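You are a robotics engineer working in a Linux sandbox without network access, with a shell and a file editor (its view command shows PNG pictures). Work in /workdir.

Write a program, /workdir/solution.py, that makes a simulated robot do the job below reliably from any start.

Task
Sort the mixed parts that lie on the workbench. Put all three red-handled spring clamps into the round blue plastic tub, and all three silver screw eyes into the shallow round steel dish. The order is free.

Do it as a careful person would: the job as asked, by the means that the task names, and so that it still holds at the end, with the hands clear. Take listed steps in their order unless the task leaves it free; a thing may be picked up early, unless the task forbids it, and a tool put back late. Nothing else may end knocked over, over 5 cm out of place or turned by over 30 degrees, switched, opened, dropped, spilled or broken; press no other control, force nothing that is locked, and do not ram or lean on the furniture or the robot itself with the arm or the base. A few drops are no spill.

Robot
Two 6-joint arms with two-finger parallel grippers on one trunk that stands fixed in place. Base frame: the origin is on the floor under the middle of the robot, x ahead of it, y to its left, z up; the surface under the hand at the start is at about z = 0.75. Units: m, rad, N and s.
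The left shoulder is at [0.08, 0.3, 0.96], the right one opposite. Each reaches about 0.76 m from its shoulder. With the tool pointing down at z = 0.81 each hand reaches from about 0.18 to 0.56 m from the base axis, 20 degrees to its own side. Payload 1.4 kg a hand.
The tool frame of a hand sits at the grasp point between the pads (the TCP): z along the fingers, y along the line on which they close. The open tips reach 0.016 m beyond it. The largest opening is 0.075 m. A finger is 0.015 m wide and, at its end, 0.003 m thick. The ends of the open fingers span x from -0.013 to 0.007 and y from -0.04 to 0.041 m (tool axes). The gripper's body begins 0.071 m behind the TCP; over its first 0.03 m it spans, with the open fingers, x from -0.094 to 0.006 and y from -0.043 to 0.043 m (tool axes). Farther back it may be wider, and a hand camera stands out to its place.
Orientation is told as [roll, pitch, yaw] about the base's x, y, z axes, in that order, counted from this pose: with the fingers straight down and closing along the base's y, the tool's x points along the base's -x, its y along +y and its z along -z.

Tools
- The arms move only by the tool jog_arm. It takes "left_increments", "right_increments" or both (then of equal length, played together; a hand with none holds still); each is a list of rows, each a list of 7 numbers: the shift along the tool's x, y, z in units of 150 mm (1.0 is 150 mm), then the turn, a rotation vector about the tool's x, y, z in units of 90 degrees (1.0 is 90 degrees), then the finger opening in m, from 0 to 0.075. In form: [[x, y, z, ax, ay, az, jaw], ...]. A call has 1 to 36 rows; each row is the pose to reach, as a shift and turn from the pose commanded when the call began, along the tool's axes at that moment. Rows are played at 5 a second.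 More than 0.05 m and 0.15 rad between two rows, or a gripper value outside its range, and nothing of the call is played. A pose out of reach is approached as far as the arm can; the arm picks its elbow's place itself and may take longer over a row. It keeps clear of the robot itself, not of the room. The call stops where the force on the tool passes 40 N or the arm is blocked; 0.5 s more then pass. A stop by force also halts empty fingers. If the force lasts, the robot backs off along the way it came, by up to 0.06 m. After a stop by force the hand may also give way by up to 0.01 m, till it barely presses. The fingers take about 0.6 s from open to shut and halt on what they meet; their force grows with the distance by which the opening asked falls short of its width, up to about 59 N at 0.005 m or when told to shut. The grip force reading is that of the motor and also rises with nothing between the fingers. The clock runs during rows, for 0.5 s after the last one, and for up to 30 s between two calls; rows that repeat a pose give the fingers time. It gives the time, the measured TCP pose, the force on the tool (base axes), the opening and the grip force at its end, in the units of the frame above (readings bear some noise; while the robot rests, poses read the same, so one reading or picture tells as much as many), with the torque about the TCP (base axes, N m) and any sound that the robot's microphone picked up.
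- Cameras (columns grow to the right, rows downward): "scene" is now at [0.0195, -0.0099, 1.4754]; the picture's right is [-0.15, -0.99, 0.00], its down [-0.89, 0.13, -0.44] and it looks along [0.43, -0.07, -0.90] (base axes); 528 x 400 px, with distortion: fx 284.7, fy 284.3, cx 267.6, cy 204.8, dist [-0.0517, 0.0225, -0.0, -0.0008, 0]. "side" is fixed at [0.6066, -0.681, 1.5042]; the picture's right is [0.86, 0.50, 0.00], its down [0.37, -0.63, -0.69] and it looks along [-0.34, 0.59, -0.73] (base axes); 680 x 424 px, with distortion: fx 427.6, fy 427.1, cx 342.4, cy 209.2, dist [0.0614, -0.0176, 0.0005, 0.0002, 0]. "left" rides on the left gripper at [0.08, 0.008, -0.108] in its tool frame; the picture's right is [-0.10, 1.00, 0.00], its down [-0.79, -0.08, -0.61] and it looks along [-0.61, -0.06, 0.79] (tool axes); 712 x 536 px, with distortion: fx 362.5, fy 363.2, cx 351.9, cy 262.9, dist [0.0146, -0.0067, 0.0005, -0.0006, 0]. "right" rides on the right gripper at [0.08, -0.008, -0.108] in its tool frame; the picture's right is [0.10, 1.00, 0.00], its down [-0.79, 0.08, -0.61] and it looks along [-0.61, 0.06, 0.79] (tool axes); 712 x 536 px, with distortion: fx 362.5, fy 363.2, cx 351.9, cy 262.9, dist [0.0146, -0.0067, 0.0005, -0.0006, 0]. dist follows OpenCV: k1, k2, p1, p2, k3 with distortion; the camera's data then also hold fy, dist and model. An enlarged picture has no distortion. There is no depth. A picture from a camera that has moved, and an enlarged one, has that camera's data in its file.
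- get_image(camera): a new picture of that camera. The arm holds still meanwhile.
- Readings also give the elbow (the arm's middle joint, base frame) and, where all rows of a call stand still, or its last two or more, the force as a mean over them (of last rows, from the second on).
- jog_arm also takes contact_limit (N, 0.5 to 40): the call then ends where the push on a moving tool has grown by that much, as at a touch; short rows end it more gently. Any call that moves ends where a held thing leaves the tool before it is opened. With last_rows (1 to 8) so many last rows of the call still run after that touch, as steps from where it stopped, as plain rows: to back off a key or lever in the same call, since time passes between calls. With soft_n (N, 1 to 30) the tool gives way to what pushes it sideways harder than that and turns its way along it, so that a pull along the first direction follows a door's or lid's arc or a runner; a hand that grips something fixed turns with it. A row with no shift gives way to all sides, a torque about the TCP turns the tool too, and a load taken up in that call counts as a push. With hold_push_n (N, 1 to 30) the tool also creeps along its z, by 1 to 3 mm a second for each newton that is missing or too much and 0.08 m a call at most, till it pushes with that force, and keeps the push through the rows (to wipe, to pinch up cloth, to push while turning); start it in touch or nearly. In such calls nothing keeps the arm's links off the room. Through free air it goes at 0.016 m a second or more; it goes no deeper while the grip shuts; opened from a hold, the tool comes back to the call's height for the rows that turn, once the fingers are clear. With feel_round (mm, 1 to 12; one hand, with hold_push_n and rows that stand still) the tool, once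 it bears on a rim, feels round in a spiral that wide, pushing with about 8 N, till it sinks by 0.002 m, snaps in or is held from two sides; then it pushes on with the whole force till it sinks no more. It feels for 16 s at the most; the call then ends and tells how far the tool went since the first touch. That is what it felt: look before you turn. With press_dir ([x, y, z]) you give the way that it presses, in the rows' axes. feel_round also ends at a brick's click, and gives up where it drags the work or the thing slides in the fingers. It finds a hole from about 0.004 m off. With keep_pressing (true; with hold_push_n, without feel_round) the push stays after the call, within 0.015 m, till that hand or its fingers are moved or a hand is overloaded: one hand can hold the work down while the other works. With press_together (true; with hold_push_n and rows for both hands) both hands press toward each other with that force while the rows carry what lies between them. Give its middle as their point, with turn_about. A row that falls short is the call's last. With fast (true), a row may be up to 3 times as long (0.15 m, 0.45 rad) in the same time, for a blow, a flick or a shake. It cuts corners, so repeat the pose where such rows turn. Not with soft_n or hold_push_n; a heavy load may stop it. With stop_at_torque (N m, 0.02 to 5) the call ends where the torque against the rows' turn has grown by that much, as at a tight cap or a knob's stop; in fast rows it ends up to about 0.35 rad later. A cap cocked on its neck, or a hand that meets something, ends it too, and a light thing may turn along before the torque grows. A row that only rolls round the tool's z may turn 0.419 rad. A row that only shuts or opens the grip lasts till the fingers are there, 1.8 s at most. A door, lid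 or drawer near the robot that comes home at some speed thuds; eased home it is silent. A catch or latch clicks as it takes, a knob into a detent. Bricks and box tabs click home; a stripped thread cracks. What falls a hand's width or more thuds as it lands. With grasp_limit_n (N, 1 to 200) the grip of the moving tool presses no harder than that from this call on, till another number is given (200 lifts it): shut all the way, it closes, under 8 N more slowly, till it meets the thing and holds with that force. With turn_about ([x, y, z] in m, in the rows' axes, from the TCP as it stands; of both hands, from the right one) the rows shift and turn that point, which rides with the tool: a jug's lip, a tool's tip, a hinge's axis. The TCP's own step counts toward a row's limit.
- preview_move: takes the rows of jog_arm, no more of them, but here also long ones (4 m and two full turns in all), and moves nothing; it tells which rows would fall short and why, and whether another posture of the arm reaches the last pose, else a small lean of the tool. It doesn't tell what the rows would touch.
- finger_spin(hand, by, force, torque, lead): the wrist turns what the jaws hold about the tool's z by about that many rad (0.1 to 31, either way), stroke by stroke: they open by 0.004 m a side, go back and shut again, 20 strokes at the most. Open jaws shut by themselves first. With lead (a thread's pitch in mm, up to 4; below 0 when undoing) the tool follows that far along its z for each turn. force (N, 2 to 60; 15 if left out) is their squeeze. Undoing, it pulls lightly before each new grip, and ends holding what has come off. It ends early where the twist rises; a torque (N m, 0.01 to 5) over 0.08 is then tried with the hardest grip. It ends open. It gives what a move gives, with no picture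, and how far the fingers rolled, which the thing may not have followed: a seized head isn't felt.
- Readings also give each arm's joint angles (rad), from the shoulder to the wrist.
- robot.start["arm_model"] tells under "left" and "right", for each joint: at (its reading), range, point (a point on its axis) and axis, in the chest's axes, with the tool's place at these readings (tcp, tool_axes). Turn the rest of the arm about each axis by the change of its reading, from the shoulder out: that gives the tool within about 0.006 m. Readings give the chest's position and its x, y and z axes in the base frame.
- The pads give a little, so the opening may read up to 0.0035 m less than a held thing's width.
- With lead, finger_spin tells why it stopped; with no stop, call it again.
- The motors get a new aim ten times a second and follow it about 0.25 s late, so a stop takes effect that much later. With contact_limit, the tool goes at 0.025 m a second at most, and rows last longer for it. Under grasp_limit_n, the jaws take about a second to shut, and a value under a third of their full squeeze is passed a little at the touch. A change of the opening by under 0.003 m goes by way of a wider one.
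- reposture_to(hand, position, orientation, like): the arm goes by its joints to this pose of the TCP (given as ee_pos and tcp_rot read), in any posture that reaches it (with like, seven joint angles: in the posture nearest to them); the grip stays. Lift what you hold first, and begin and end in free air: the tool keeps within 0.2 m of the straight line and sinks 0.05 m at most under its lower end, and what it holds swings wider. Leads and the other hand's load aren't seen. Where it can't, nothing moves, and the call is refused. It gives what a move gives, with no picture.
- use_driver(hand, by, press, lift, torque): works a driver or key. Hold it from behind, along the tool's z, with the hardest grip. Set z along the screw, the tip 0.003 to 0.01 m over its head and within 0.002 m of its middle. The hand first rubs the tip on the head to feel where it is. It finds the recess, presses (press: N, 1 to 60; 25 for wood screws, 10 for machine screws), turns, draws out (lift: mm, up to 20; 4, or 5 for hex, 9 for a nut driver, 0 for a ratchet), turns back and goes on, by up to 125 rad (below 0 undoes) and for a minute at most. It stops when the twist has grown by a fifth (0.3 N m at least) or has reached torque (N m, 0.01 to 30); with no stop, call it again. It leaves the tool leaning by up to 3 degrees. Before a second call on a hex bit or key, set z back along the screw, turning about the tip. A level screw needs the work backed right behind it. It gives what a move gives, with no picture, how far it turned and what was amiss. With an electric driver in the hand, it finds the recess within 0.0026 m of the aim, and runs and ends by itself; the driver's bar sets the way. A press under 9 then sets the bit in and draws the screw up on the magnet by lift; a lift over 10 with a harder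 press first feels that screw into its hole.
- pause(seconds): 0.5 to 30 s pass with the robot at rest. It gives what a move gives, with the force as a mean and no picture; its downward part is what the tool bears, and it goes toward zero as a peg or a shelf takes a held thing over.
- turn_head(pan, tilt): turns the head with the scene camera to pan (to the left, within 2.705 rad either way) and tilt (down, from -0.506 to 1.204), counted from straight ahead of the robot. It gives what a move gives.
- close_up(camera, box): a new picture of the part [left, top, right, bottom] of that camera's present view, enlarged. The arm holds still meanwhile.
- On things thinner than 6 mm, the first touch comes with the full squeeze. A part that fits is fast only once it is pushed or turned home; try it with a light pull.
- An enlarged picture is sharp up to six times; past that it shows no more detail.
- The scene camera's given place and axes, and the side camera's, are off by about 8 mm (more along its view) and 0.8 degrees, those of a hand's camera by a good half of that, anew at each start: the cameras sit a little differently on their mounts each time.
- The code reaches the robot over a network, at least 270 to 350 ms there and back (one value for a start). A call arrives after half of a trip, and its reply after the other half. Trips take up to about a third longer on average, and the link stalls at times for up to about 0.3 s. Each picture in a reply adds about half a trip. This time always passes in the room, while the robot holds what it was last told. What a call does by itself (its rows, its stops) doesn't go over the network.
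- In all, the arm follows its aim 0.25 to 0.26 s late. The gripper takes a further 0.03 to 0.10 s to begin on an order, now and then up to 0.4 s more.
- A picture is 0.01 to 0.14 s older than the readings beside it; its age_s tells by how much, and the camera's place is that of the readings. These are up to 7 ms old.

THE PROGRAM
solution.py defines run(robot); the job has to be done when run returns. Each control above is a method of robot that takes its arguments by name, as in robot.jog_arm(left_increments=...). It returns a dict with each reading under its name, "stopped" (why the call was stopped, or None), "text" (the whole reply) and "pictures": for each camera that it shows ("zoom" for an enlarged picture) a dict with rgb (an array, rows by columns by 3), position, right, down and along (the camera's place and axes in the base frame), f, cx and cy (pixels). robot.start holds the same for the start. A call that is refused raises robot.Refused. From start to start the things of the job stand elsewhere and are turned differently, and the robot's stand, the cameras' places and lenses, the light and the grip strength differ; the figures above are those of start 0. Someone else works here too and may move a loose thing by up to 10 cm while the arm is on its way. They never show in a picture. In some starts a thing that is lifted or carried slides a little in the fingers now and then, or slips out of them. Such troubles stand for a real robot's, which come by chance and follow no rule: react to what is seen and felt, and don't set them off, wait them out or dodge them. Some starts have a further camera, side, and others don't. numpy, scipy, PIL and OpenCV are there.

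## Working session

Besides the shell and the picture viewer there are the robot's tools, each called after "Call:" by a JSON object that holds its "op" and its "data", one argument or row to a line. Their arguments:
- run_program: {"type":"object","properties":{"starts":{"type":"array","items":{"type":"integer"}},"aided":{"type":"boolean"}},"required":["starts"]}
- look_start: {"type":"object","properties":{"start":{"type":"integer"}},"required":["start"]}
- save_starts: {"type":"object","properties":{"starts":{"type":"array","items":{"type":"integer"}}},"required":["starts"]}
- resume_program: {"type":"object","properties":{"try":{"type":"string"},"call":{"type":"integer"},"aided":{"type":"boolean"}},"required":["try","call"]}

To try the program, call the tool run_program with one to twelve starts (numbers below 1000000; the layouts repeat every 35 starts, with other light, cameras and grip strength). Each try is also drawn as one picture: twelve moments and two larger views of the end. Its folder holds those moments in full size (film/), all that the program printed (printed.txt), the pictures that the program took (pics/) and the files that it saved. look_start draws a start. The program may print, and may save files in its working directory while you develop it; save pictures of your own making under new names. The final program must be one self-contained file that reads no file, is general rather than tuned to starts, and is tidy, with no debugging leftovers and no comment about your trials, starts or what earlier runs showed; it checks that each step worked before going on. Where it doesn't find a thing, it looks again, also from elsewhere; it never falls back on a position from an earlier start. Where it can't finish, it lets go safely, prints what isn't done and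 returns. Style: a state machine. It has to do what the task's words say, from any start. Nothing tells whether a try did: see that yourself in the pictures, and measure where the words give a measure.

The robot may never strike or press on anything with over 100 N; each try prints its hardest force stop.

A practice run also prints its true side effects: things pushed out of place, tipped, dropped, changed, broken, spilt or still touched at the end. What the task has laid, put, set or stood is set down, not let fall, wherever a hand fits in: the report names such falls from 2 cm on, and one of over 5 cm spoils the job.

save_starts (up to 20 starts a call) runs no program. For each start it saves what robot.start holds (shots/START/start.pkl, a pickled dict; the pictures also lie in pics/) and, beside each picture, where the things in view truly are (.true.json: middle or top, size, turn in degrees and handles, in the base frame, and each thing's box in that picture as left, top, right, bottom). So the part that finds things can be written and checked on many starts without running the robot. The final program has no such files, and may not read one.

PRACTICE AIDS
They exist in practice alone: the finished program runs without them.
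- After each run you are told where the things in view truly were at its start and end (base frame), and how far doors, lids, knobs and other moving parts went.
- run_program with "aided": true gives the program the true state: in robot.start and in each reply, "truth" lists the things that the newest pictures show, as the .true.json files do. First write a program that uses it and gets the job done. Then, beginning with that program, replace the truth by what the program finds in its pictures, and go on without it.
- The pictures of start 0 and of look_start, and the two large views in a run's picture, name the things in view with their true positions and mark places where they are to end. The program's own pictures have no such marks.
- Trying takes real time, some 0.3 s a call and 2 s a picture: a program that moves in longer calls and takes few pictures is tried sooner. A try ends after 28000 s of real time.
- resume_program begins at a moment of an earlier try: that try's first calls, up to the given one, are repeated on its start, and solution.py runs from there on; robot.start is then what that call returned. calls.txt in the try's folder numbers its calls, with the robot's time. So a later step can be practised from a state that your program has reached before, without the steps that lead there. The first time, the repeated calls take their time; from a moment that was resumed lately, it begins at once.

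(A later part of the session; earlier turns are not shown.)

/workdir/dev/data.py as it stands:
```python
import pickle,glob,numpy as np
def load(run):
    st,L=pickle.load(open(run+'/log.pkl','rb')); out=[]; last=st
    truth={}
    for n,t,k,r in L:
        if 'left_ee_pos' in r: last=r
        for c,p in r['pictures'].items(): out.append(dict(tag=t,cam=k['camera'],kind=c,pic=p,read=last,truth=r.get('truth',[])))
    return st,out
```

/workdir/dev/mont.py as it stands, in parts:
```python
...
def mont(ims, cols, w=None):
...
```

View /workdir/dev/m1.png

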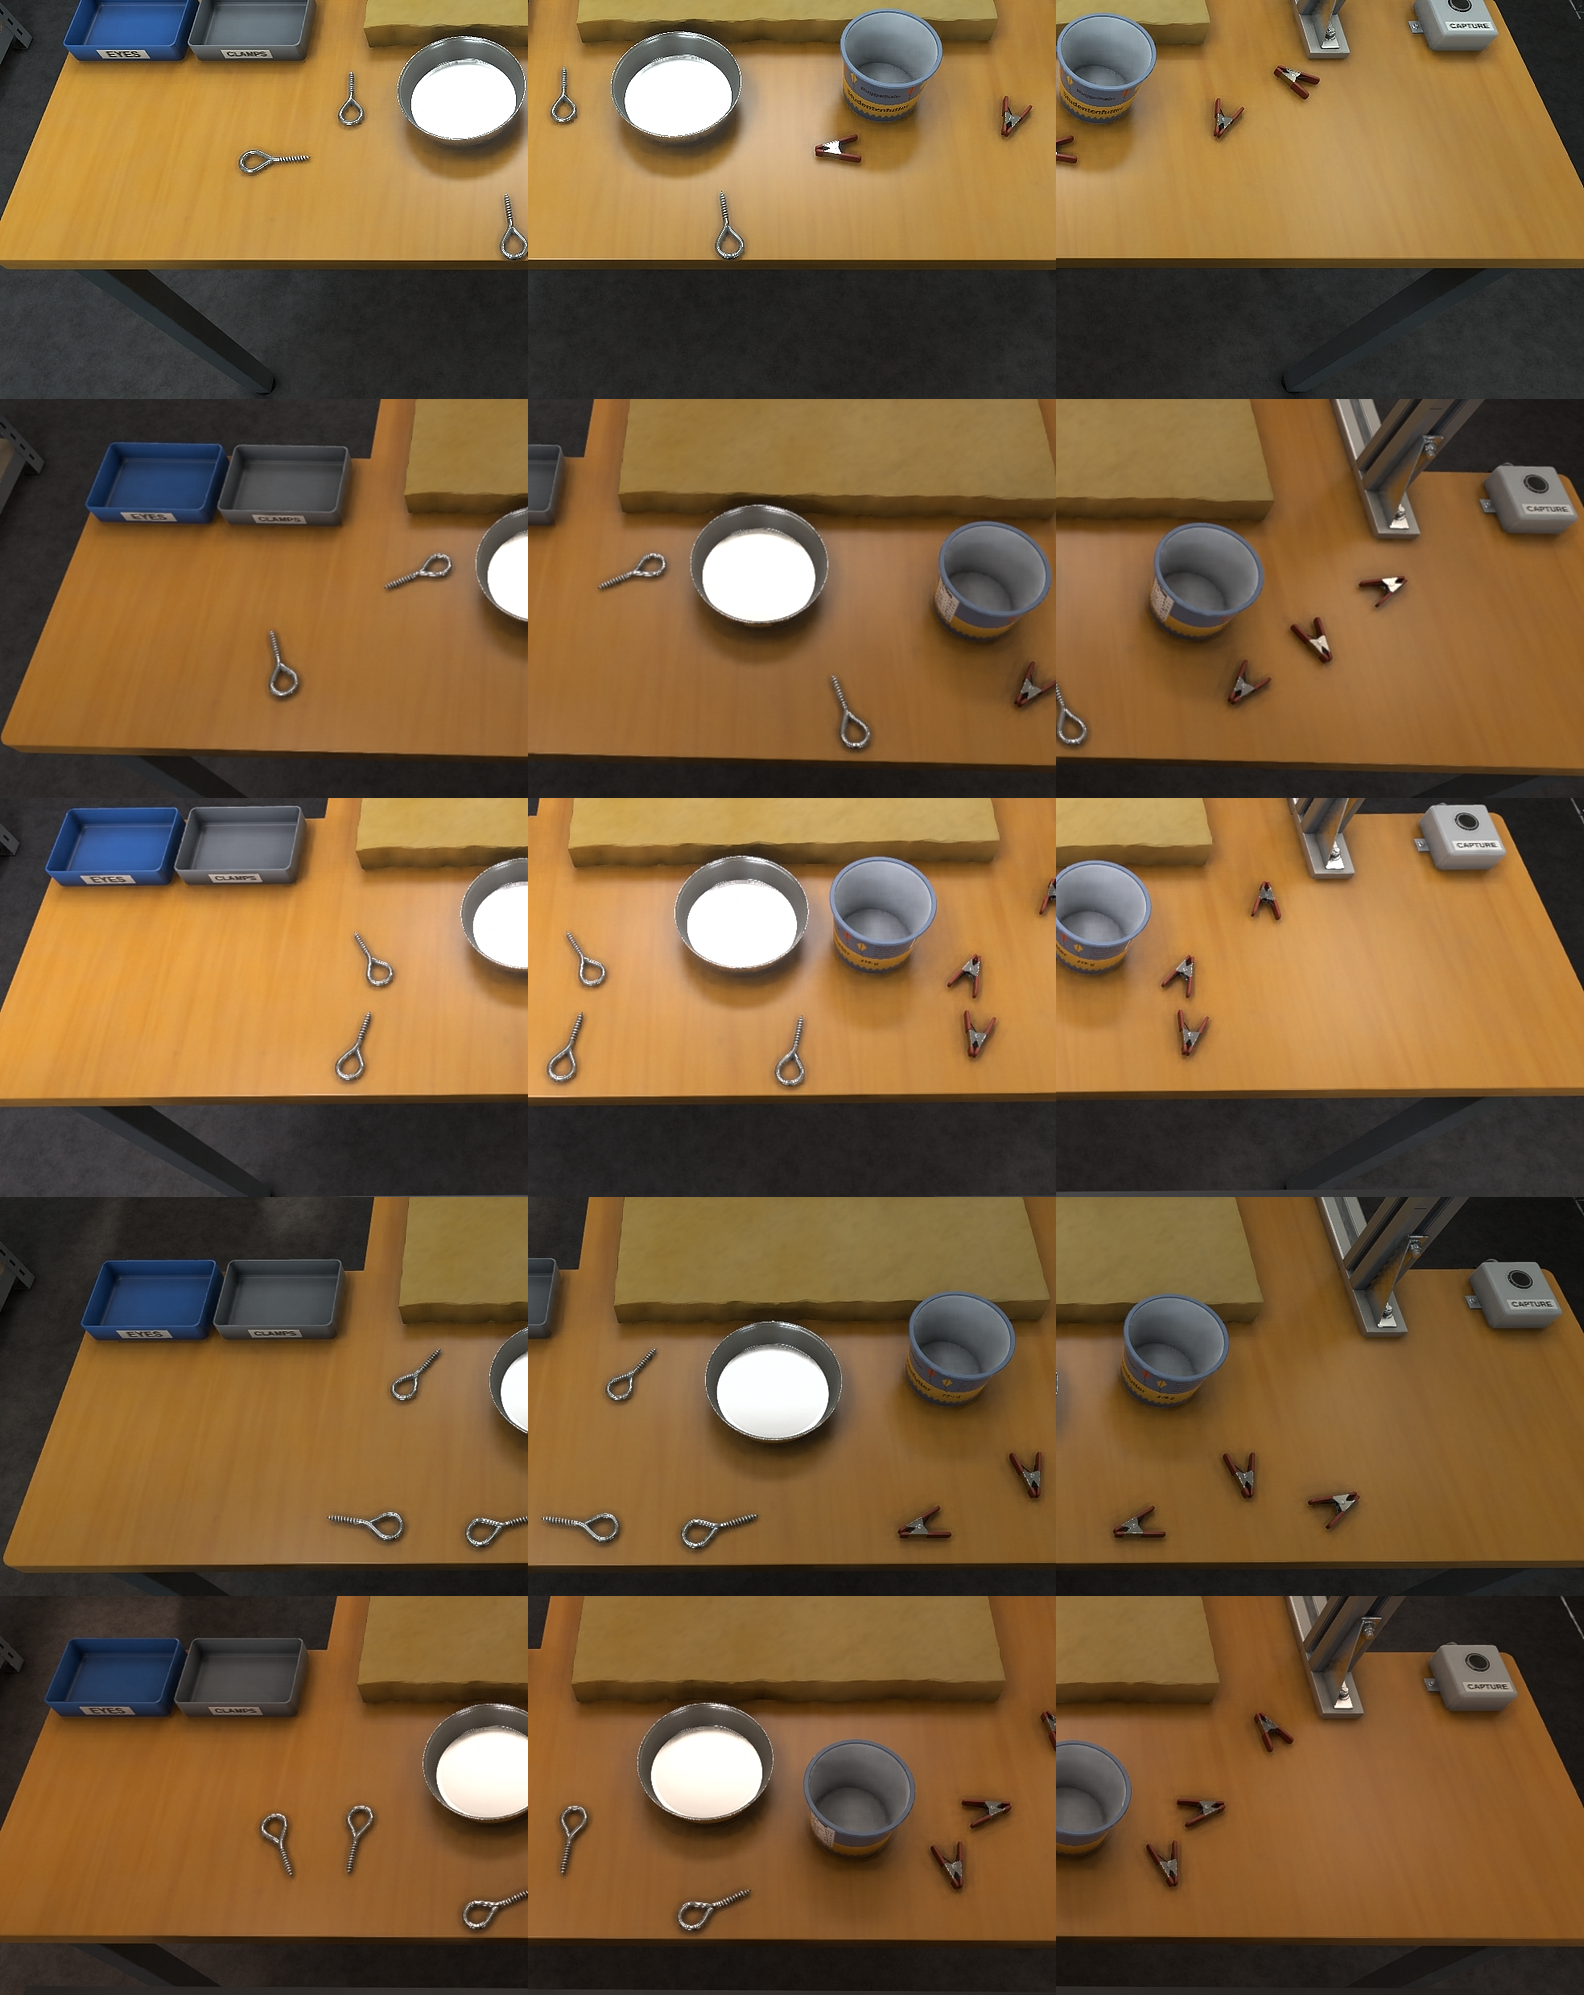

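```bash
cd /workdir; python3 - <<'E'
import sys; sys.path.insert(0,'dev')
from data import *; from mont import *
ims=[]
for s in (1,5,13,17):
    st,D=load(f'runs/005_start{s}')
    ims+=[d['pic']['rgb'][...,::-1] for d in D if d['tag']=='box']
for s in (1,17):
    st,D=load(f'runs/005_start{s}')
    ims+=[d['pic']['rgb'][...,::-1] for d in D if d['tag']=='hi']
cv2.imwrite('dev/m1.png',mont(ims,4,400))
E
```

```text
(no output)
```

View /workdir/dev/m1.png

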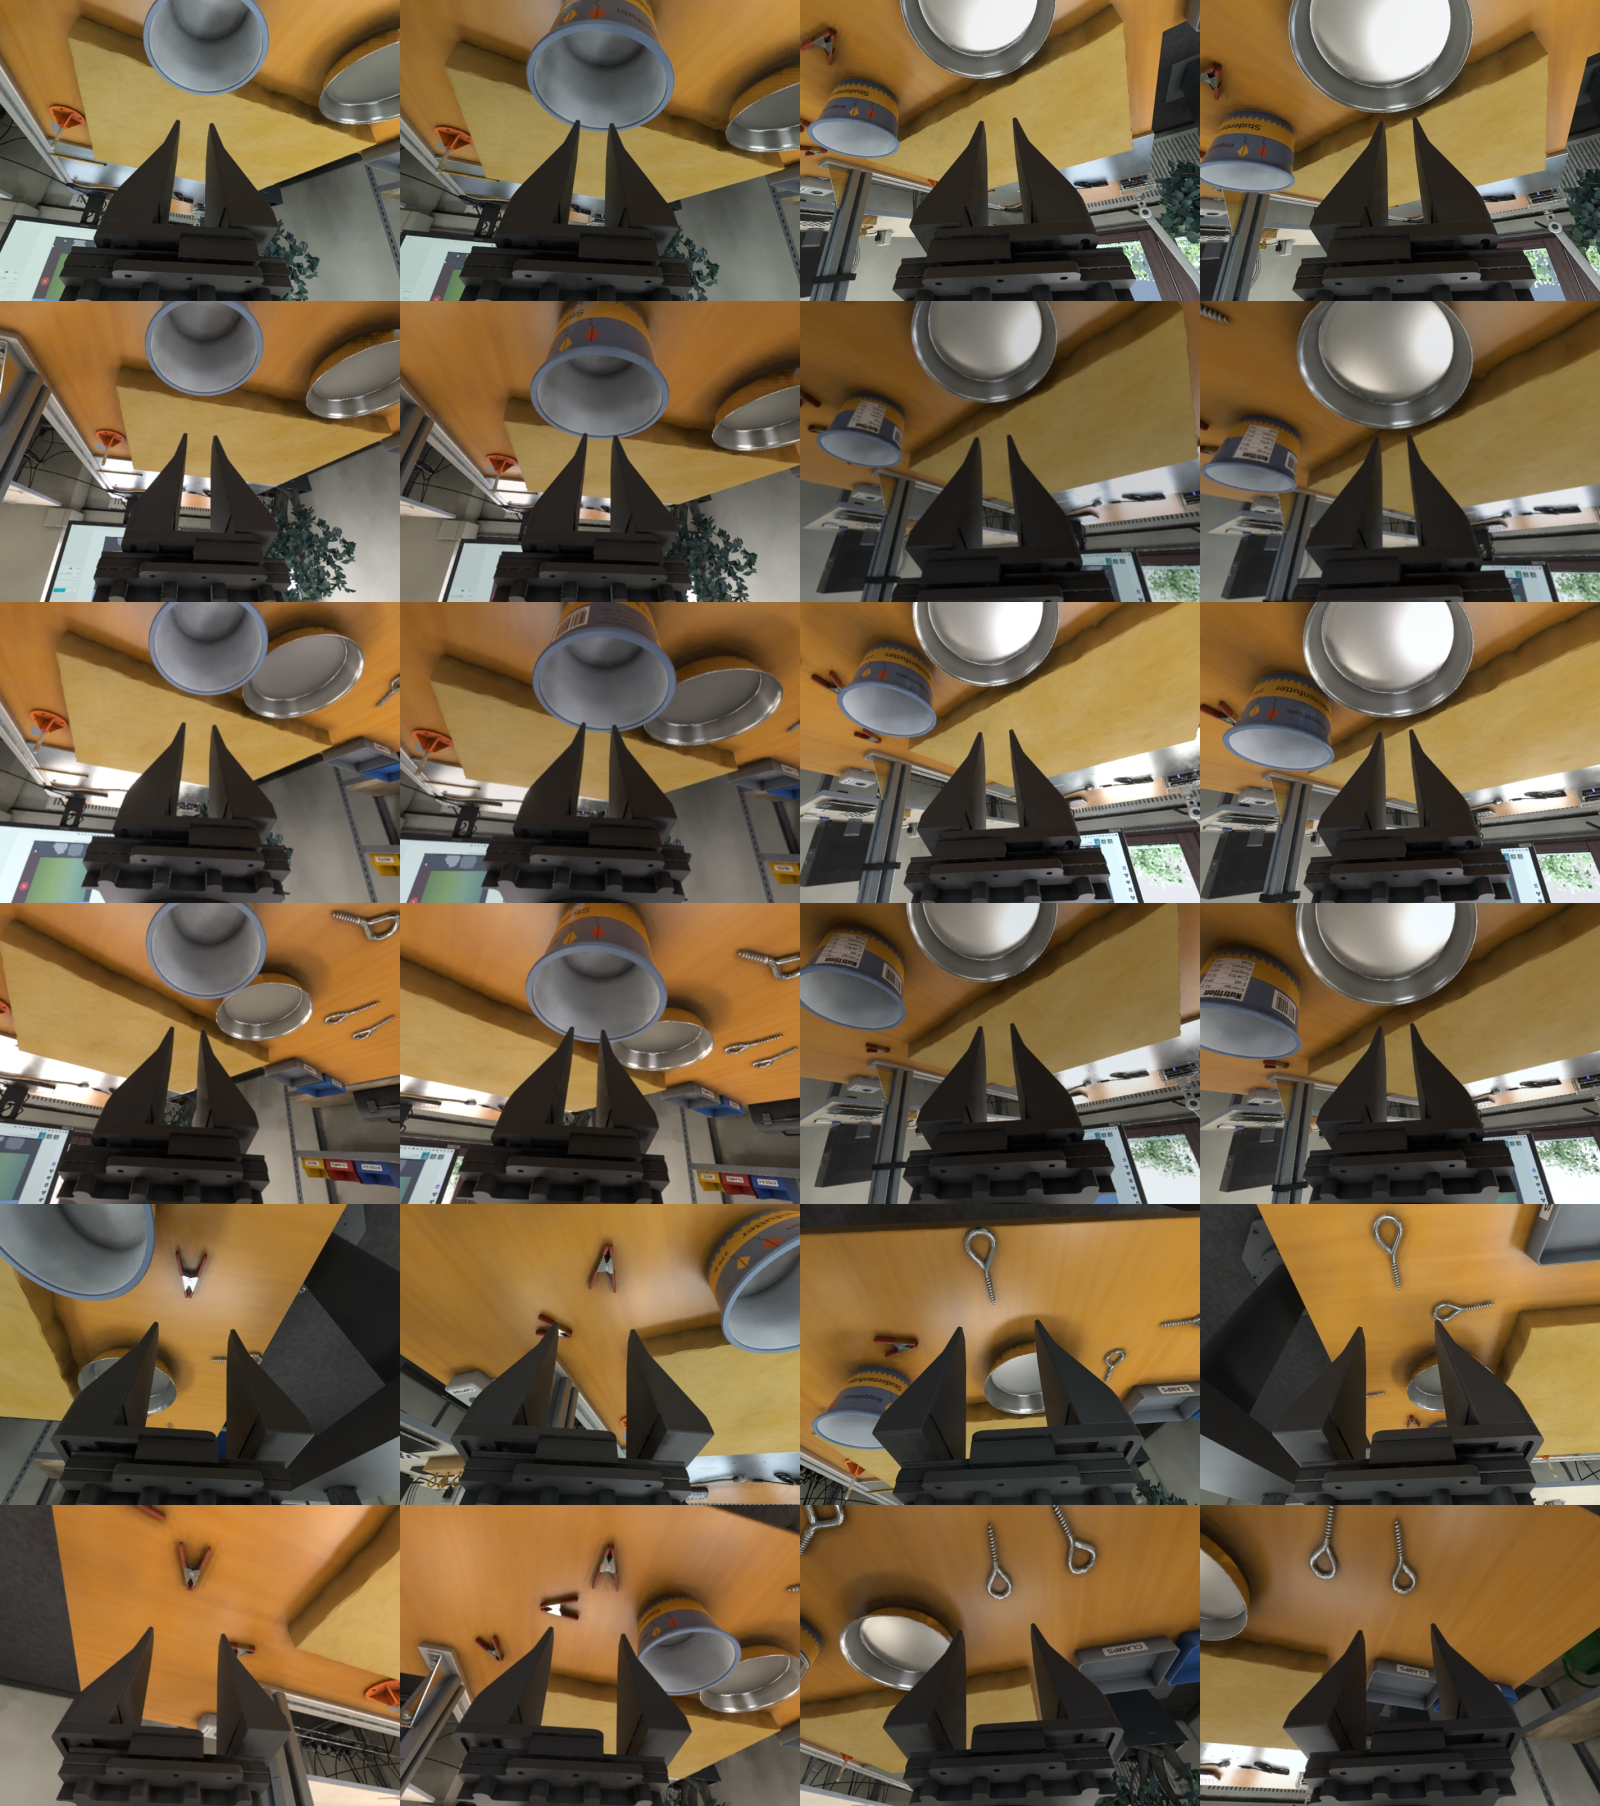

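```bash
cd /workdir; cat > dev/feat.py <<'E'
import sys; sys.path.insert(0,'dev')
from data import *; from mont import *
def feats(rgb):
    I=cv2.GaussianBlur(rgb.astype('f4'),(0,0),.7); R,G,Bl=I[...,0],I[...,1],I[...,2]
    sat=(R-Bl)/(R+6)
    wood=(sat>.5)&(R>50)&(G<.72*R)&(G>.45*R)
    w=np.median(I[wood],0)
    k=(w[0]-w[1])/(w[1]-w[2])
    red=((R-G)-k*(G-Bl))/(R+.15*w[0])
    return sat,red,w,k
ims=[]
for s,tag,i in ((1,'survey',1),(17,'survey',1),(16,'survey',0),(1,'hi',1),(17,'lo',0),(17,'box',1),(13,'lo',-1)):
    st,D=load(f'runs/005_start{s}')
    p=[d['pic']['rgb'] for d in D if d['tag']==tag][i]
    sat,red,w,k=feats(p); print(w,k)
    cm=lambda a,lo,hi:cv2.applyColorMap(np.clip((a-lo)/(hi-lo)*255,0,255).astype('u1'),cv2.COLORMAP_TURBO)
    ims+=[p[...,::-1].copy(),cm(sat,-.5,1),cm(red,-.4,.6)]
cv2.imwrite('dev/m1.png',mont(ims,3,400))
E
python3 dev/feat.py
```

```text
[116.7101    81.16633   31.969654] 0.72248316
[136.06363   87.669846  40.877014] 1.0342137
[128.77234  89.39714  39.51741] 0.7894028
[150.55989  106.5296    44.441082] 0.7091535
[162.53357 105.52986  45.05608] 0.94261855
[178.63005  116.78874   51.793827] 0.95147914
[163.14607  114.845535  56.065804] 0.82172096
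```

View /workdir/dev/m1.png

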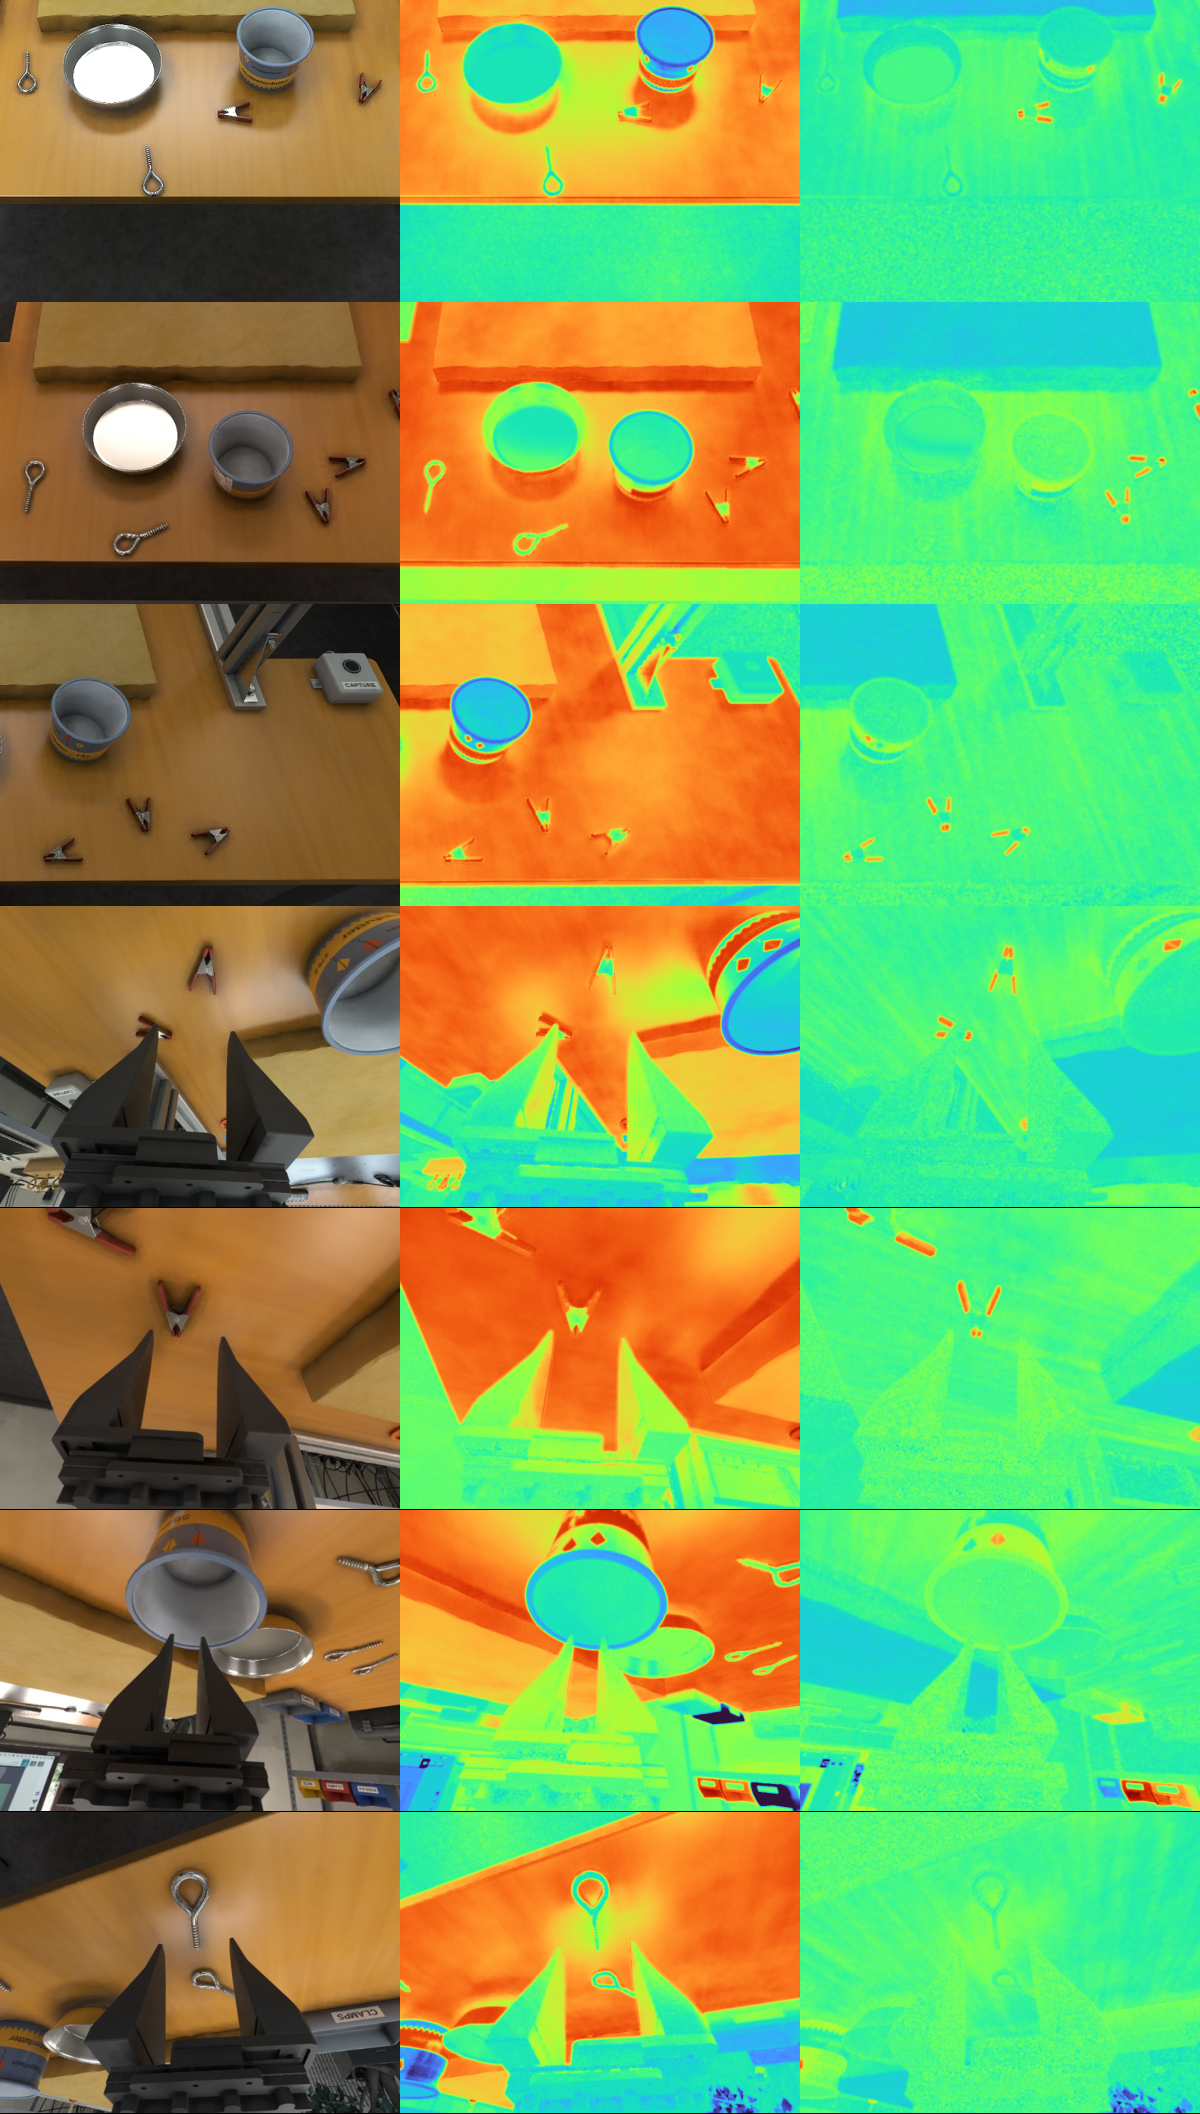

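```bash
cd /workdir; mkdir -p src; cat > src/10_head.py <<'E'
"""Sorts the spring clamps into the round blue tub and the screw eyes into the steel dish.

The head camera maps the bench. The hand cameras, calibrated on the fingertips, guide the last
centimetres of each grasp and each set-down. A state machine checks every step and surveys the
bench again whenever something is not as expected. Units: m, rad, N; base frame unless noted.
"""
import itertools
from dataclasses import dataclass, field

import cv2
import numpy as np
from scipy import ndimage
from scipy.optimize import least_squares, minimize
from scipy.spatial.transform import Rotation

BENCH_Z = 0.75
WORK_AREA = ((0.18, 0.78), (-0.72, 0.62))
PARTS_OF_A_KIND = 3


def polyline(corners, step=0.002):
    """Evenly spaced points along a line through the corners."""
    corners = np.asarray(corners, float)
    run = np.r_[0, np.cumsum(np.linalg.norm(np.diff(corners, axis=0), axis=1))]
    at = np.linspace(0, run[-1], max(2, round(run[-1] / step) + 1))
    return np.column_stack([np.interp(at, run, column) for column in corners.T])


def heading(angle):
    return np.stack([np.cos(angle), np.sin(angle)], axis=-1)


def wrap(angle):
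    return (angle + np.pi) % (2 * np.pi) - np.pi


def turned(points, angle):
    c, s = np.cos(angle), np.sin(angle)
    return points @ np.array([[c, s], [-s, c]])


def at_height(xy, z):
    xy = np.asarray(xy, float)
    return np.concatenate([xy, np.broadcast_to(z, xy.shape[:-1])[..., None]], axis=-1)


def rotation(vector):
    return Rotation.from_rotvec(vector).as_matrix()


def rotation_vector(matrix):
    return Rotation.from_matrix(matrix).as_rotvec()


# ----------------------------------------------------------------------------------------------
# The things of the job
# ----------------------------------------------------------------------------------------------

@dataclass(frozen=True)
class Vessel:
    name: str
    radius: float           # outside, at the rim
    rim_z: float
    mouth_radius: float     # inside, at the rim
    floor_radius: float
    floor_z: float


TUB = Vessel("tub", 0.0565, BENCH_Z + 0.085, 0.051, 0.041, BENCH_Z + 0.003)
DISH = Vessel("dish", 0.074, BENCH_Z + 0.042, 0.071, 0.056, BENCH_Z + 0.013)
VESSEL_FOR = {"clamp": TUB, "eye": DISH}


@dataclass(frozen=True, eq=False)
class Shape:
    """A part at rest, in its own frame: x along it, z up from what it lies on."""
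    kind: str
    strokes: list           # runs of points (x, y, z) on its coloured or shiny surface
    gaps: np.ndarray        # points (x, y) close by where the bench shows
    height: float
    grip_x: float           # where the fingers take it
    width: float            # its greatest width near that place

    @property
    def points(self):
        return np.vstack(self.strokes)


def clamp_shape():
    """Flat on its side: an A with red handles and tips, the pivot at the origin."""
    strokes = []
    for side in (1, -1):
        handle = polyline([(-0.0232, 0.0128 * side), (-0.0053, 0.0083 * side)])
        strokes.append(np.vstack([at_height(handle, z) for z in (0.004, 0.0075, 0.011)]))
    tips = polyline([(0.014, 0.003), (0.021, 0.0015), (0.021, -0.0015), (0.014, -0.003)])
    strokes.append(np.vstack([at_height(tips, z) for z in (0.007, 0.0105)]))
    gaps = [(-0.024, 0), (0.003, 0), (0.006, 0), (0.034, 0), (-0.036, 0.015), (-0.036, -0.015),
            (0.008, 0.016), (0.008, -0.016), (-0.012, 0.024), (-0.012, -0.024)]
    return Shape("clamp", strokes, np.array(gaps), 0.012, -0.003, 0.030)


def upright_clamp_shape():
    """Resting on one of its two levers, with the other one above it."""
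    def band(start, end):
        line = polyline([start, end])
        return np.vstack([np.insert(line, 1, y, axis=1) for y in (-0.004, 0, 0.004)])

    strokes = [band((-0.018, 0.026), (-0.002, 0.0175)), band((0.015, 0.008), (0.021, 0.004))]
    gaps = [(0.036, 0), (0.006, 0.017), (0.006, -0.017), (0.02, 0.014), (0.02, -0.014)]
    return Shape("clamp", strokes, np.array(gaps), 0.029, 0.0, 0.013)


def eye_shape():
    """A drop-shaped ring with the threaded shank along +x."""
    ring = np.array([-0.0245, 0]) + 0.0123 * heading(np.radians(np.linspace(60, 300, 25)))
    neck = (0.0015, 0)
    lines = [[neck, *ring[:5]], ring[4:21], [*ring[20:], neck], [neck, (0.02, 0)],
             [(0.02, 0), (0.037, 0)]]
    gaps = [(-0.026, 0), (-0.022, 0), (-0.046, 0), (-0.025, 0.021), (-0.025, -0.021),
            (0.047, 0)] + [(x, y) for x in (0.01, 0.02, 0.03) for y in (0.008, -0.008)]
    return Shape("eye", [at_height(polyline(line), 0.004) for line in lines], np.array(gaps),
                 0.008, 0.011, 0.012)


CLAMP, UPRIGHT_CLAMP, EYE = clamp_shape(), upright_clamp_shape(), eye_shape()
SHAPES_OF = {"clamp": (CLAMP, UPRIGHT_CLAMP), "eye": (EYE,)}


@dataclass(eq=False)
class Part:
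    shape: Shape
    xy: np.ndarray
    yaw: float
    z: float = BENCH_Z      # height of what it lies on
    score: float = 1.0

    @property
    def kind(self):
        return self.shape.kind

    @property
    def grip(self):
        return self.xy + self.shape.grip_x * heading(self.yaw)

    def place(self, points):
        """Points of its shape in the base frame."""
        return at_height(self.xy + turned(points[:, :2], self.yaw), self.z + points[:, 2])


E
cat > src/20_vision.py <<'E'
# ----------------------------------------------------------------------------------------------
# Finding things in pictures
# ----------------------------------------------------------------------------------------------

def grid(area, step):
    """Cell centres of a level area ((x from, to), (y from, to)); rows run along x."""
    return np.stack(np.meshgrid(*(np.arange(*span, step) for span in area), indexing="ij"), -1)


def around(xy, reach):
    return tuple((value - reach, value + reach) for value in xy)


def disc(radius):
    size = 2 * round(radius) + 1
    return cv2.getStructuringElement(cv2.MORPH_ELLIPSE, (size, size))


class View:
    """A picture, its camera, and colour measures relative to the bench's wood."""

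    def __init__(self, picture):
        self.origin = np.array(picture["position"], float)
        self.axes = np.column_stack([picture[name] for name in ("right", "down", "along")])
        self.focal = np.array([picture["f"], picture.get("fy", picture["f"])])
        self.centre = np.array([picture["cx"], picture["cy"]])
        self.dist = np.array(picture.get("dist", np.zeros(5)), float)
        self.size = np.array(picture["rgb"].shape[1::-1])
        rgb = cv2.GaussianBlur(picture["rgb"].astype(np.float32), (0, 0), 0.7)
        red, green, blue = cv2.split(rgb)
        self.light = red
        self.saturation = (red - blue) / (red + 6)
        wood = (self.saturation > 0.45) & (red > 45) & (green > 0.45 * red) & (green < 0.9 * red)
        level, hue = 140.0, 0.9
        if wood.sum() > 500:
            level = float(np.median(red[wood]))
            hue = float(np.percentile((red - green)[wood] / np.maximum(green - blue, 1)[wood], 65))
        # Warmth is high on wood and foam, in shade or sheen, and about zero on anything grey.
        self.warmth = (red - blue) / np.sqrt((red + 6) * level)
        # Redness is zero on wood and on grey, high on the handles and negative on the foam.
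        self.redness = (red - green - hue * (green - blue)) / (red + 0.15 * level)
        self.hidden = np.zeros(red.shape, np.uint8)

    def pixels(self, points):
        local = (np.asarray(points) - self.origin) @ self.axes
        xy = local[..., :2] / np.maximum(local[..., 2:], 1e-3)
        xy = np.clip(xy, -1.6, 1.6)
        k1, k2, p1, p2 = self.dist[:4]
        r2 = (xy ** 2).sum(-1, keepdims=True)
        xy = (xy * (1 + k1 * r2 + k2 * r2 ** 2) + 2 * xy.prod(-1, keepdims=True) * [p1, p2]
              + (r2 + 2 * xy ** 2) * [p2, p1])
        return xy * self.focal + self.centre

    def rays(self, pixels):
        """Directions, in the camera's own axes, in which these pixels look."""
        xy = (np.asarray(pixels, float) - self.centre) / self.focal
        xy = cv2.undistortPoints(xy.reshape(-1, 1, 2), np.eye(3), self.dist).reshape(-1, 2)
        return at_height(xy, 1.0)

    def sample(self, layer, points):
        """The layer's values where these points appear; NaN where they are out of sight."""
        uv = self.pixels(points).astype(np.float32)
        flat = uv if uv.ndim == 3 else uv.reshape(1, -1, 2)
        values = cv2.remap(layer, flat, None, cv2.INTER_LINEAR, borderValue=np.nan)
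        values[cv2.remap(self.hidden, flat, None, cv2.INTER_NEAREST) > 0] = np.nan
        return values.reshape(uv.shape[:-1])

    def hide(self, points, margin=0):
        """Marks the outline of a convex body as not to be looked at."""
        hull = cv2.convexHull(self.pixels(points).round().astype(np.int32))
        cv2.fillConvexPoly(self.hidden, hull, 1)
        if margin:
            cv2.polylines(self.hidden, [hull], True, 1, 2 * margin)


def part_evidence(view, kind, cells, step):
    """A top view that is near 1 on thin red things (clamps) or thin grey things (eyes)."""
    layer = view.sample(view.redness if kind == "clamp" else view.warmth, cells)
    unseen = np.isnan(layer)
    layer[unseen] = 0
    if kind == "clamp":
        ground = cv2.morphologyEx(cv2.GaussianBlur(layer, (0, 0), 0.002 / step), cv2.MORPH_OPEN,
                                  disc(0.016 / step))
        evidence = (layer - np.maximum(ground, -0.03) - 0.08) / 0.22
    else:
        ground = cv2.morphologyEx(layer, cv2.MORPH_CLOSE, disc(0.007 / step))
        evidence = ((ground - layer) / np.maximum(ground, 0.3) - 0.1) / 0.55
    evidence = np.clip(evidence, 0, 1.2)
    evidence[unseen] = 0
    return evidence


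def find_parts(view, kind, area, z=BENCH_Z, least=0.35):
    """The parts of one kind that lie in the area at height z, best match first."""
    step = 0.001
    plane = z + SHAPES_OF[kind][0].height / 2
    corner = np.array([area[0][0], area[1][0]])
    evidence = part_evidence(view, kind, at_height(grid(area, step), plane), step)
    coarse, fine = (cv2.GaussianBlur(evidence, (0, 0), sigma) for sigma in (1.8, 0.8))

    def read(layer, points):
        """Evidence for points of any height, followed along the line of sight to the plane."""
        sight = points - view.origin
        xy = view.origin[:2] + sight[..., :2] * (plane - view.origin[2]) / sight[..., 2:]
        cell = ((xy - corner) / step)[..., ::-1].astype(np.float32)
        return cv2.remap(layer, cell.reshape(-1, cell.shape[-2], 2), None, cv2.INTER_LINEAR)

    def scores(layer, shape, shifts, yaw):
        model = Part(shape, np.zeros(2), yaw, z)
        shifts = at_height(shifts, 0)[:, None]
        strokes = np.array([read(layer, model.place(stroke) + shifts).mean(1)
                            for stroke in shape.strokes])
        gaps = read(layer, model.place(at_height(shape.gaps, plane - z)) + shifts).mean(1)
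        return 0.6 * strokes.mean(0) + 0.4 * strokes.min(0) - gaps

    def best_match(shape, seed):
        shifts = seed + grid(around((0, 0), 0.0301), 0.003).reshape(-1, 2)
        yaws = np.radians(np.arange(0, 360, 8))
        table = np.array([scores(coarse, shape, shifts, yaw) for yaw in yaws])
        row, column = np.unravel_index(table.argmax(), table.shape)
        start = np.r_[shifts[column], yaws[row]]
        simplex = start + np.vstack([np.zeros(3), np.diag([0.002, 0.002, 0.07])])
        fit = minimize(lambda p: -scores(fine, shape, p[None, :2], p[2])[0], start,
                       method="Nelder-Mead",
                       options={"initial_simplex": simplex, "xatol": 2e-4, "fatol": 1e-3})
        return Part(shape, fit.x[:2], wrap(fit.x[2]), z, -fit.fun)

    mass = cv2.GaussianBlur(np.where(evidence > 0.35, evidence, 0), (0, 0), 0.01 / step)
    peaks = np.argwhere((mass == ndimage.maximum_filter(mass, 15)) & (mass > 0.045))
    matches = []
    for cell in sorted(peaks, key=lambda cell: -mass[tuple(cell)])[:14]:
        seed = corner + cell * step
        usual, *others = SHAPES_OF[kind]
        match = best_match(usual, seed)
        if match.score < 0.6:
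            match = max([match] + [best_match(shape, seed) for shape in others],
                        key=lambda part: part.score - 0.1 * (part.shape is not usual))
        matches.append(match)
    return distinct([part for part in matches if part.score > least], 0.004)


def distinct(parts, slack):
    """Keeps the best of any matches that claim the same piece."""
    kept = []
    for part in sorted(parts, key=lambda part: -part.score):
        points = part.place(part.shape.points)[:, None, :2]
        shared = [np.mean(np.linalg.norm(points - other.place(other.shape.points)[:, :2],
                                         axis=2).min(1) < slack) for other in kept]
        if max(shared, default=0) < 0.3:
            kept.append(part)
    return kept


def rim_edge(view, vessel, centre, search):
    """Points on the outer edge of a rim that is expected about this centre (x, y, z)."""
    step = 0.0004
    radii = vessel.radius + np.arange(-search - 0.005, search + 0.005, step)
    spokes = heading(np.linspace(0, 2 * np.pi, 120, endpoint=False))
    points = centre + at_height(spokes[:, None] * radii[:, None], 0)
    profiles = view.sample(view.saturation if vessel is TUB else view.warmth, points)
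    slopes = ndimage.gaussian_filter1d(profiles, 0.0006 / step, axis=1, order=1) / step
    edge = []
    for spoke, profile, slope in zip(points, profiles, slopes):
        if np.isnan(slope).any():
            continue
        first, last = 5, len(radii) - 5
        if vessel is TUB:
            # The lip is bluer than anything beside it; its edge is the first rise outside it.
            first = ndimage.uniform_filter1d(profile, 7)[:last].argmin()
            last = first + round(0.007 / step)
        index = first + slope[first:last].argmax()
        if slope[index] > 35:
            edge.append(spoke[index])
    return np.reshape(edge, (-1, 3))


def rim_misfit(view, vessel, rays, centre):
    """How far outside the rim each ray (in camera axes) crosses the rim's plane."""
    rays = rays @ view.axes.T
    hits = view.origin + rays * ((centre[2] - view.origin[2]) / rays[:, 2:])
    return np.linalg.norm(hits[:, :2] - centre[:2], axis=1) - vessel.radius


def fit_rim(view, vessel, xy, height_slack=0.004):
    """The rim's centre (x, y, z) near xy and the rays to its edge, or None if it isn't there."""
    centre = np.r_[xy, vessel.rim_z]
    for search in (0.010, 0.004):
        rays = (rim_edge(view, vessel, centre, search) - view.origin) @ view.axes
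        if len(rays) < 40:
            return None
        centre = least_squares(
            lambda c: np.r_[rim_misfit(view, vessel, rays, c) / 0.001,
                            (c[2] - vessel.rim_z) / height_slack],
            centre, loss="cauchy", x_scale=0.001).x
    on_rim = np.abs(rim_misfit(view, vessel, rays, centre)) < 0.002
    if on_rim.sum() < max(40, 0.6 * len(rays)):
        return None
    return centre, rays[on_rim]


def find_vessel(view, vessel, area, height_slack=0.004):
    """Looks for a grey disc of the vessel's size, with a blue lip if it is the tub."""
    step = 0.002
    margin = vessel.radius + 0.02
    cells = grid([(low - margin, high + margin) for low, high in area], step)
    points = at_height(cells, vessel.rim_z)
    grey = np.nan_to_num(np.clip((0.3 - view.sample(view.warmth, points)) / 0.12, -1, 1))
    radius = np.linalg.norm(grid(around((0, 0), margin), step) + step / 2, axis=-1)
    inside = (radius < vessel.radius - 0.003) & (radius > vessel.radius * 0.6)
    outside = (radius > vessel.radius + 0.003) & (radius < vessel.radius + 0.016)
    kernel = (inside / inside.sum() - outside / outside.sum()).astype(np.float32)
    match = cv2.filter2D(grey, -1, kernel, borderType=cv2.BORDER_CONSTANT)
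    peaks = np.argwhere((match == ndimage.maximum_filter(match, 21)) & (match > 0.5))
    for cell in sorted(peaks, key=lambda cell: -match[tuple(cell)])[:4]:
        rim = fit_rim(view, vessel, cells[tuple(cell)], height_slack)
        if rim and abs(rim[0][2] - vessel.rim_z) < 0.035:
            if (lip_blueness(view, vessel, rim[0]) > 0.1) == (vessel is TUB):
                return rim
    return None


def lip_blueness(view, vessel, centre):
    """How much bluer a rim is than the wall inside it."""
    spokes = heading(np.linspace(0, 2 * np.pi, 60))
    lip, wall = (view.sample(view.saturation, centre + at_height(spokes * radius, 0))
                 for radius in (vessel.radius - 0.0025, vessel.radius - 0.014))
    seen = ~np.isnan(lip + wall)
    return np.median((wall - lip)[seen]) if seen.any() else 0.0


E
cat > dev/tv.py <<'E'
import sys,time; sys.path.insert(0,'dev')
exec(open('src/10_head.py').read()+open('src/20_vision.py').read())
from data import *; from mont import *
def truths(T):
    o=[]
    for t in T:
        if t['name']=='screw eye': o.append(('eye',np.array(t['centre'][:2]),np.radians(t['yaw'])))
        if t['name']=='spring clamp':
            y=np.radians(t['yaw']); o.append(('clamp',np.array(t['centre'][:2])+turned(np.array([.0045,-.0078]),y),y))
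        if t['name']=='nut tub': o.append(('tub',np.array(t['centre'][:2]),0))
        if t['name']=='steel parts dish': o.append(('dish',np.array(t['centre'][:2]),0))
    return o
if __name__=='__main__':
  for s in (1,2,5,10,13,14,16,17):
    st,D=load(f'runs/005_start{s}'); T=truths(D[0]['truth']); print('start',s)
    for d in D:
        if d['tag']!='survey': continue
        v=View(d['pic']); t0=time.time(); out=''
        def near(k,xy): return min([t for t in T if t[0]==k],key=lambda t:np.linalg.norm(t[1]-xy))
        for k in ('clamp','eye'):
            for p in find_parts(v,k,WORK_AREA,least=.15):
                t=near(k,p.xy); e=((p.xy-t[1])*1000).round().astype(int); out+=f" {k[0]}{'U' if p.shape is UPRIGHT_CLAMP else ''}{p.score:.2f}({e[0]},{e[1]},{np.degrees(wrap(p.yaw-t[2])):.0f})"
        for V in (TUB,DISH):
            r=find_vessel(v,V,WORK_AREA)
            if r: out+=f" {V.name}{((r[0]-np.r_[near(V.name,r[0][:2])[1],V.rim_z])*1000).round().astype(int)}n{len(r[1])} b{lip_blueness(v,V,r[0]):.2f}"
        print(f' {time.time()-t0:.1f}s',out)
E
python3 - <<'E'
import json,numpy as np
T=json.load(open('shots/0/pics/000_right.true.json'))['things']
C=[t for t in T if t['name']=='spring clamp']
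for l in T:
    if l['name']=='clamp lever':
        c=min(C,key=lambda c:np.linalg.norm(np.array(c['centre'])-l['pivot'])); y=np.radians(c['yaw']); d=np.array(l['pivot'])-c['centre']; print(d[0]*np.cos(y)+d[1]*np.sin(y),-d[0]*np.sin(y)+d[1]*np.cos(y))
E
python3 dev/tv.py
```

```text
0.0040859144976559255 -0.008019058717695317
0.004413503768678534 -0.008094503350043148
0.0032952972322117602 -0.0084345133914991
start 1
 7.3s  c0.91(14,-16,-2) c0.74(13,-10,-0) cU0.72(4,-17,-99) e0.55(235,-153,9) e0.42(210,-238,-59) e0.41(158,-164,39) e0.34(102,-746,169) e0.32(320,-518,-40) e0.28(272,-269,166) e0.25(317,-236,-141) e0.19(147,-340,144) tub[-4 -1 20]n91 b0.16
 7.6s  c0.73(13,-10,-0) c0.69(12,-7,-0) e1.18(8,-2,-0) e1.17(12,1,0) e0.50(235,-153,8) e0.42(210,-239,-59) e0.41(159,-164,39) e0.28(303,-254,-162) e0.17(148,-339,138) tub[-2 -2 18]n111 b0.17 dish[-8 -5 28]n120 b-0.01
 4.4s  e1.18(10,4,-1) e1.17(12,1,-0) e1.16(8,-2,-0) e0.36(260,277,2) e0.32(165,254,-13) e0.28(173,277,77) dish[-10  -5  30]n103 b-0.01
start 2
 8.0s  c0.79(9,-1,1) c0.78(10,0,2) c0.58(11,0,0) e0.62(237,-109,-59) e0.40(168,-114,-30) e0.36(330,-436,-106) e0.28(224,-199,-111) e0.19(324,-187,154) tub[2 5 8]n102 b0.15
 5.8s  c0.86(9,-1,1) c0.76(10,0,2) e1.16(6,2,1) e1.11(5,8,-1) e0.60(236,-109,-58) e0.41(161,-139,-156) e0.29(223,-198,-113) e0.23(280,-220,100) tub[3 5 8]n101 b0.15 dish[-8  4 22]n120 b-0.04
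 3.0s  e1.13(5,7,1) e1.12(5,7,-0) e0.50(288,233,-86) e0.31(190,239,96) dish[-11   3  27]n61 b-0.04
start 5
 8.1s  c0.89(-7,-11,-2) c0.74(-6,-10,-2) c0.66(-11,-14,-1) e0.51(-5,-7,-2) e0.48(344,-433,-69) e0.37(403,-492,-51) e0.35(148,-133,-9) e0.33(112,-207,-76) e0.31(299,-464,141) e0.30(78,-153,46) e0.29(405,-544,128) e0.23(196,-245,172) tub[-9 -9  6]n113 b0.17
 5.0s  c0.73(-7,-10,-2) e1.12(-4,-7,-1) e1.08(5,-9,-1) e0.35(133,-142,6) e0.32(112,-207,-77) e0.31(79,-151,45) e0.25(189,-248,164) tub[-10  -9   8]n102 b0.16 dish[-13  -9  24]n120 b-0.04
 2.9s  e1.11(6,-4,-1) e1.09(5,-9,0) e0.37(196,219,-119) dish[-20 -11  34]n49 b-0.05
start 10
 6.3s  c0.78(15,4,-1) c0.77(10,3,1) c0.77(13,3,-1) e0.32(209,-647,125) e0.28(39,-349,143) e0.28(85,-352,-19) e0.18(90,-432,-9) e0.18(66,-397,-95)
 7.2s  c0.81(13,3,-2) c0.81(10,3,1) c0.78(15,4,-0) cU0.36(25,149,88) e1.19(13,5,-1) e1.17(16,6,0) e0.70(94,-289,18) e0.24(54,-354,158) e0.24(105,-340,1) e0.19(64,-397,-90) e0.17(90,-432,-9) tub[10  2  1]n114 b0.16 dish[ 0  1 19]n120 b-0.04
 3.1s  e1.18(13,5,-1) e1.16(16,6,0) e1.16(14,4,1) e0.30(210,269,-62) dish[ 0  0 19]n120 b-0.04
start 13
 8.0s  c0.85(27,-9,-0) c0.74(22,-5,1) c0.74(21,-4,-1) cU0.26(53,131,35) e0.59(156,-107,-71) e0.40(140,-672,-171) e0.37(355,-459,162) e0.33(385,-414,164) e0.29(168,-151,-26) e0.23(280,-121,111) e0.16(29,-200,179) tub[-1  7 31]n85 b0.15
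 8.1s  c0.77(21,-5,-0) c0.71(22,-5,1) cU0.44(8,11,-21) c0.29(26,-7,2) cU0.26(53,131,35) e1.15(16,-1,-0) e1.14(14,3,1) e1.10(17,3,1) e0.66(174,-71,45) e0.26(175,-159,-17) e0.26(223,-53,-158) e0.22(280,-125,-100) tub[ 4  4 24]n117 b0.14 dish[-3  1 35]n109 b-0.03
 3.8s  e1.15(14,3,1) e1.14(17,3,1) e0.26(129,375,-127)
start 14
 7.1s  c0.78(3,5,1) c0.75(4,9,-0) e0.50(379,-419,134) e0.44(414,-449,154) e0.39(342,-418,-26) e0.35(402,-481,131) e0.31(136,-141,73) e0.31(168,-170,88) e0.25(289,-428,150) e0.21(239,-236,-159) tub[ 6  5 -5]n91 b0.15
 8.0s  c0.80(4,9,-0) c0.78(3,5,0) c0.46(5,5,-2) e1.13(8,3,-0) e0.30(131,-162,-115) e0.30(167,-171,89) e0.28(7,-1,-1) e0.26(347,-399,-22) e0.23(228,-238,-169) e0.19(220,-119,15) tub[ 8  4 -8]n119 b0.13 dish[2 1 4]n117 b-0.05
 3.5s  e1.14(7,-1,0) e1.14(5,-2,1) e1.09(7,3,-1) e0.17(116,276,-114) dish[2 1 4]n115 b-0.05
start 16
 9.0s  c0.87(-8,-5,-0) c0.78(-10,-7,1) c0.73(-10,-5,0) c0.19(107,99,132) e0.81(170,-273,-23) e0.55(344,-549,47) e0.39(388,-587,47) e0.35(411,-603,-157) e0.34(174,-319,23) e0.33(314,-581,-127) e0.29(217,-351,-131) e0.23(280,-319,-59) e0.15(-11,-209,166) tub[-12  -4   0]n117 b0.20
 6.3s  c0.84(-8,-5,-1) c0.79(-9,-7,2) cU0.30(103,80,-164) e1.16(-12,-6,1) e1.16(-11,-5,-0) e1.12(-13,-4,1) e0.80(183,-250,106) e0.32(182,-331,-171) e0.28(222,-351,-126) e0.22(91,-358,176) e0.16(-11,-210,165) e0.16(40,-342,-102) tub[-11  -4   0]n115 b0.20 dish[-18  -4  13]n120 b-0.03
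 3.7s  e1.16(-12,-5,1) e1.12(-12,-4,0) e0.83(-12,-3,-0) e0.35(40,360,-59) e0.18(-69,218,2) e0.16(115,395,-142)
start 17
 6.2s  c0.98(15,-6,-1) c0.93(14,-2,-1) c0.78(17,-2,-1) e0.45(396,-506,20) e0.32(341,-532,-135) e0.29(100,-177,154) e0.28(424,-583,29) e0.17(201,-208,-86) tub[13 -1  2]n72 b0.15
 6.8s  c0.89(15,-2,-0) c0.79(17,-2,-2) cU0.49(19,5,-180) e0.98(18,-2,-0) e0.94(16,-1,-0) e0.32(99,-153,131) e0.21(137,-221,-151) e0.17(206,-203,-80) e0.15(56,-105,-146) tub[15 -2 -1]n120 b0.15 dish[ 6 -3 18]n117 b-0.03
 5.1s  e1.04(18,-1,-0) e0.98(18,-2,-0) e0.84(15,0,-0) e0.35(192,270,59) e0.18(240,304,158) dish[ 4 -4 21]n79 b-0.02
```

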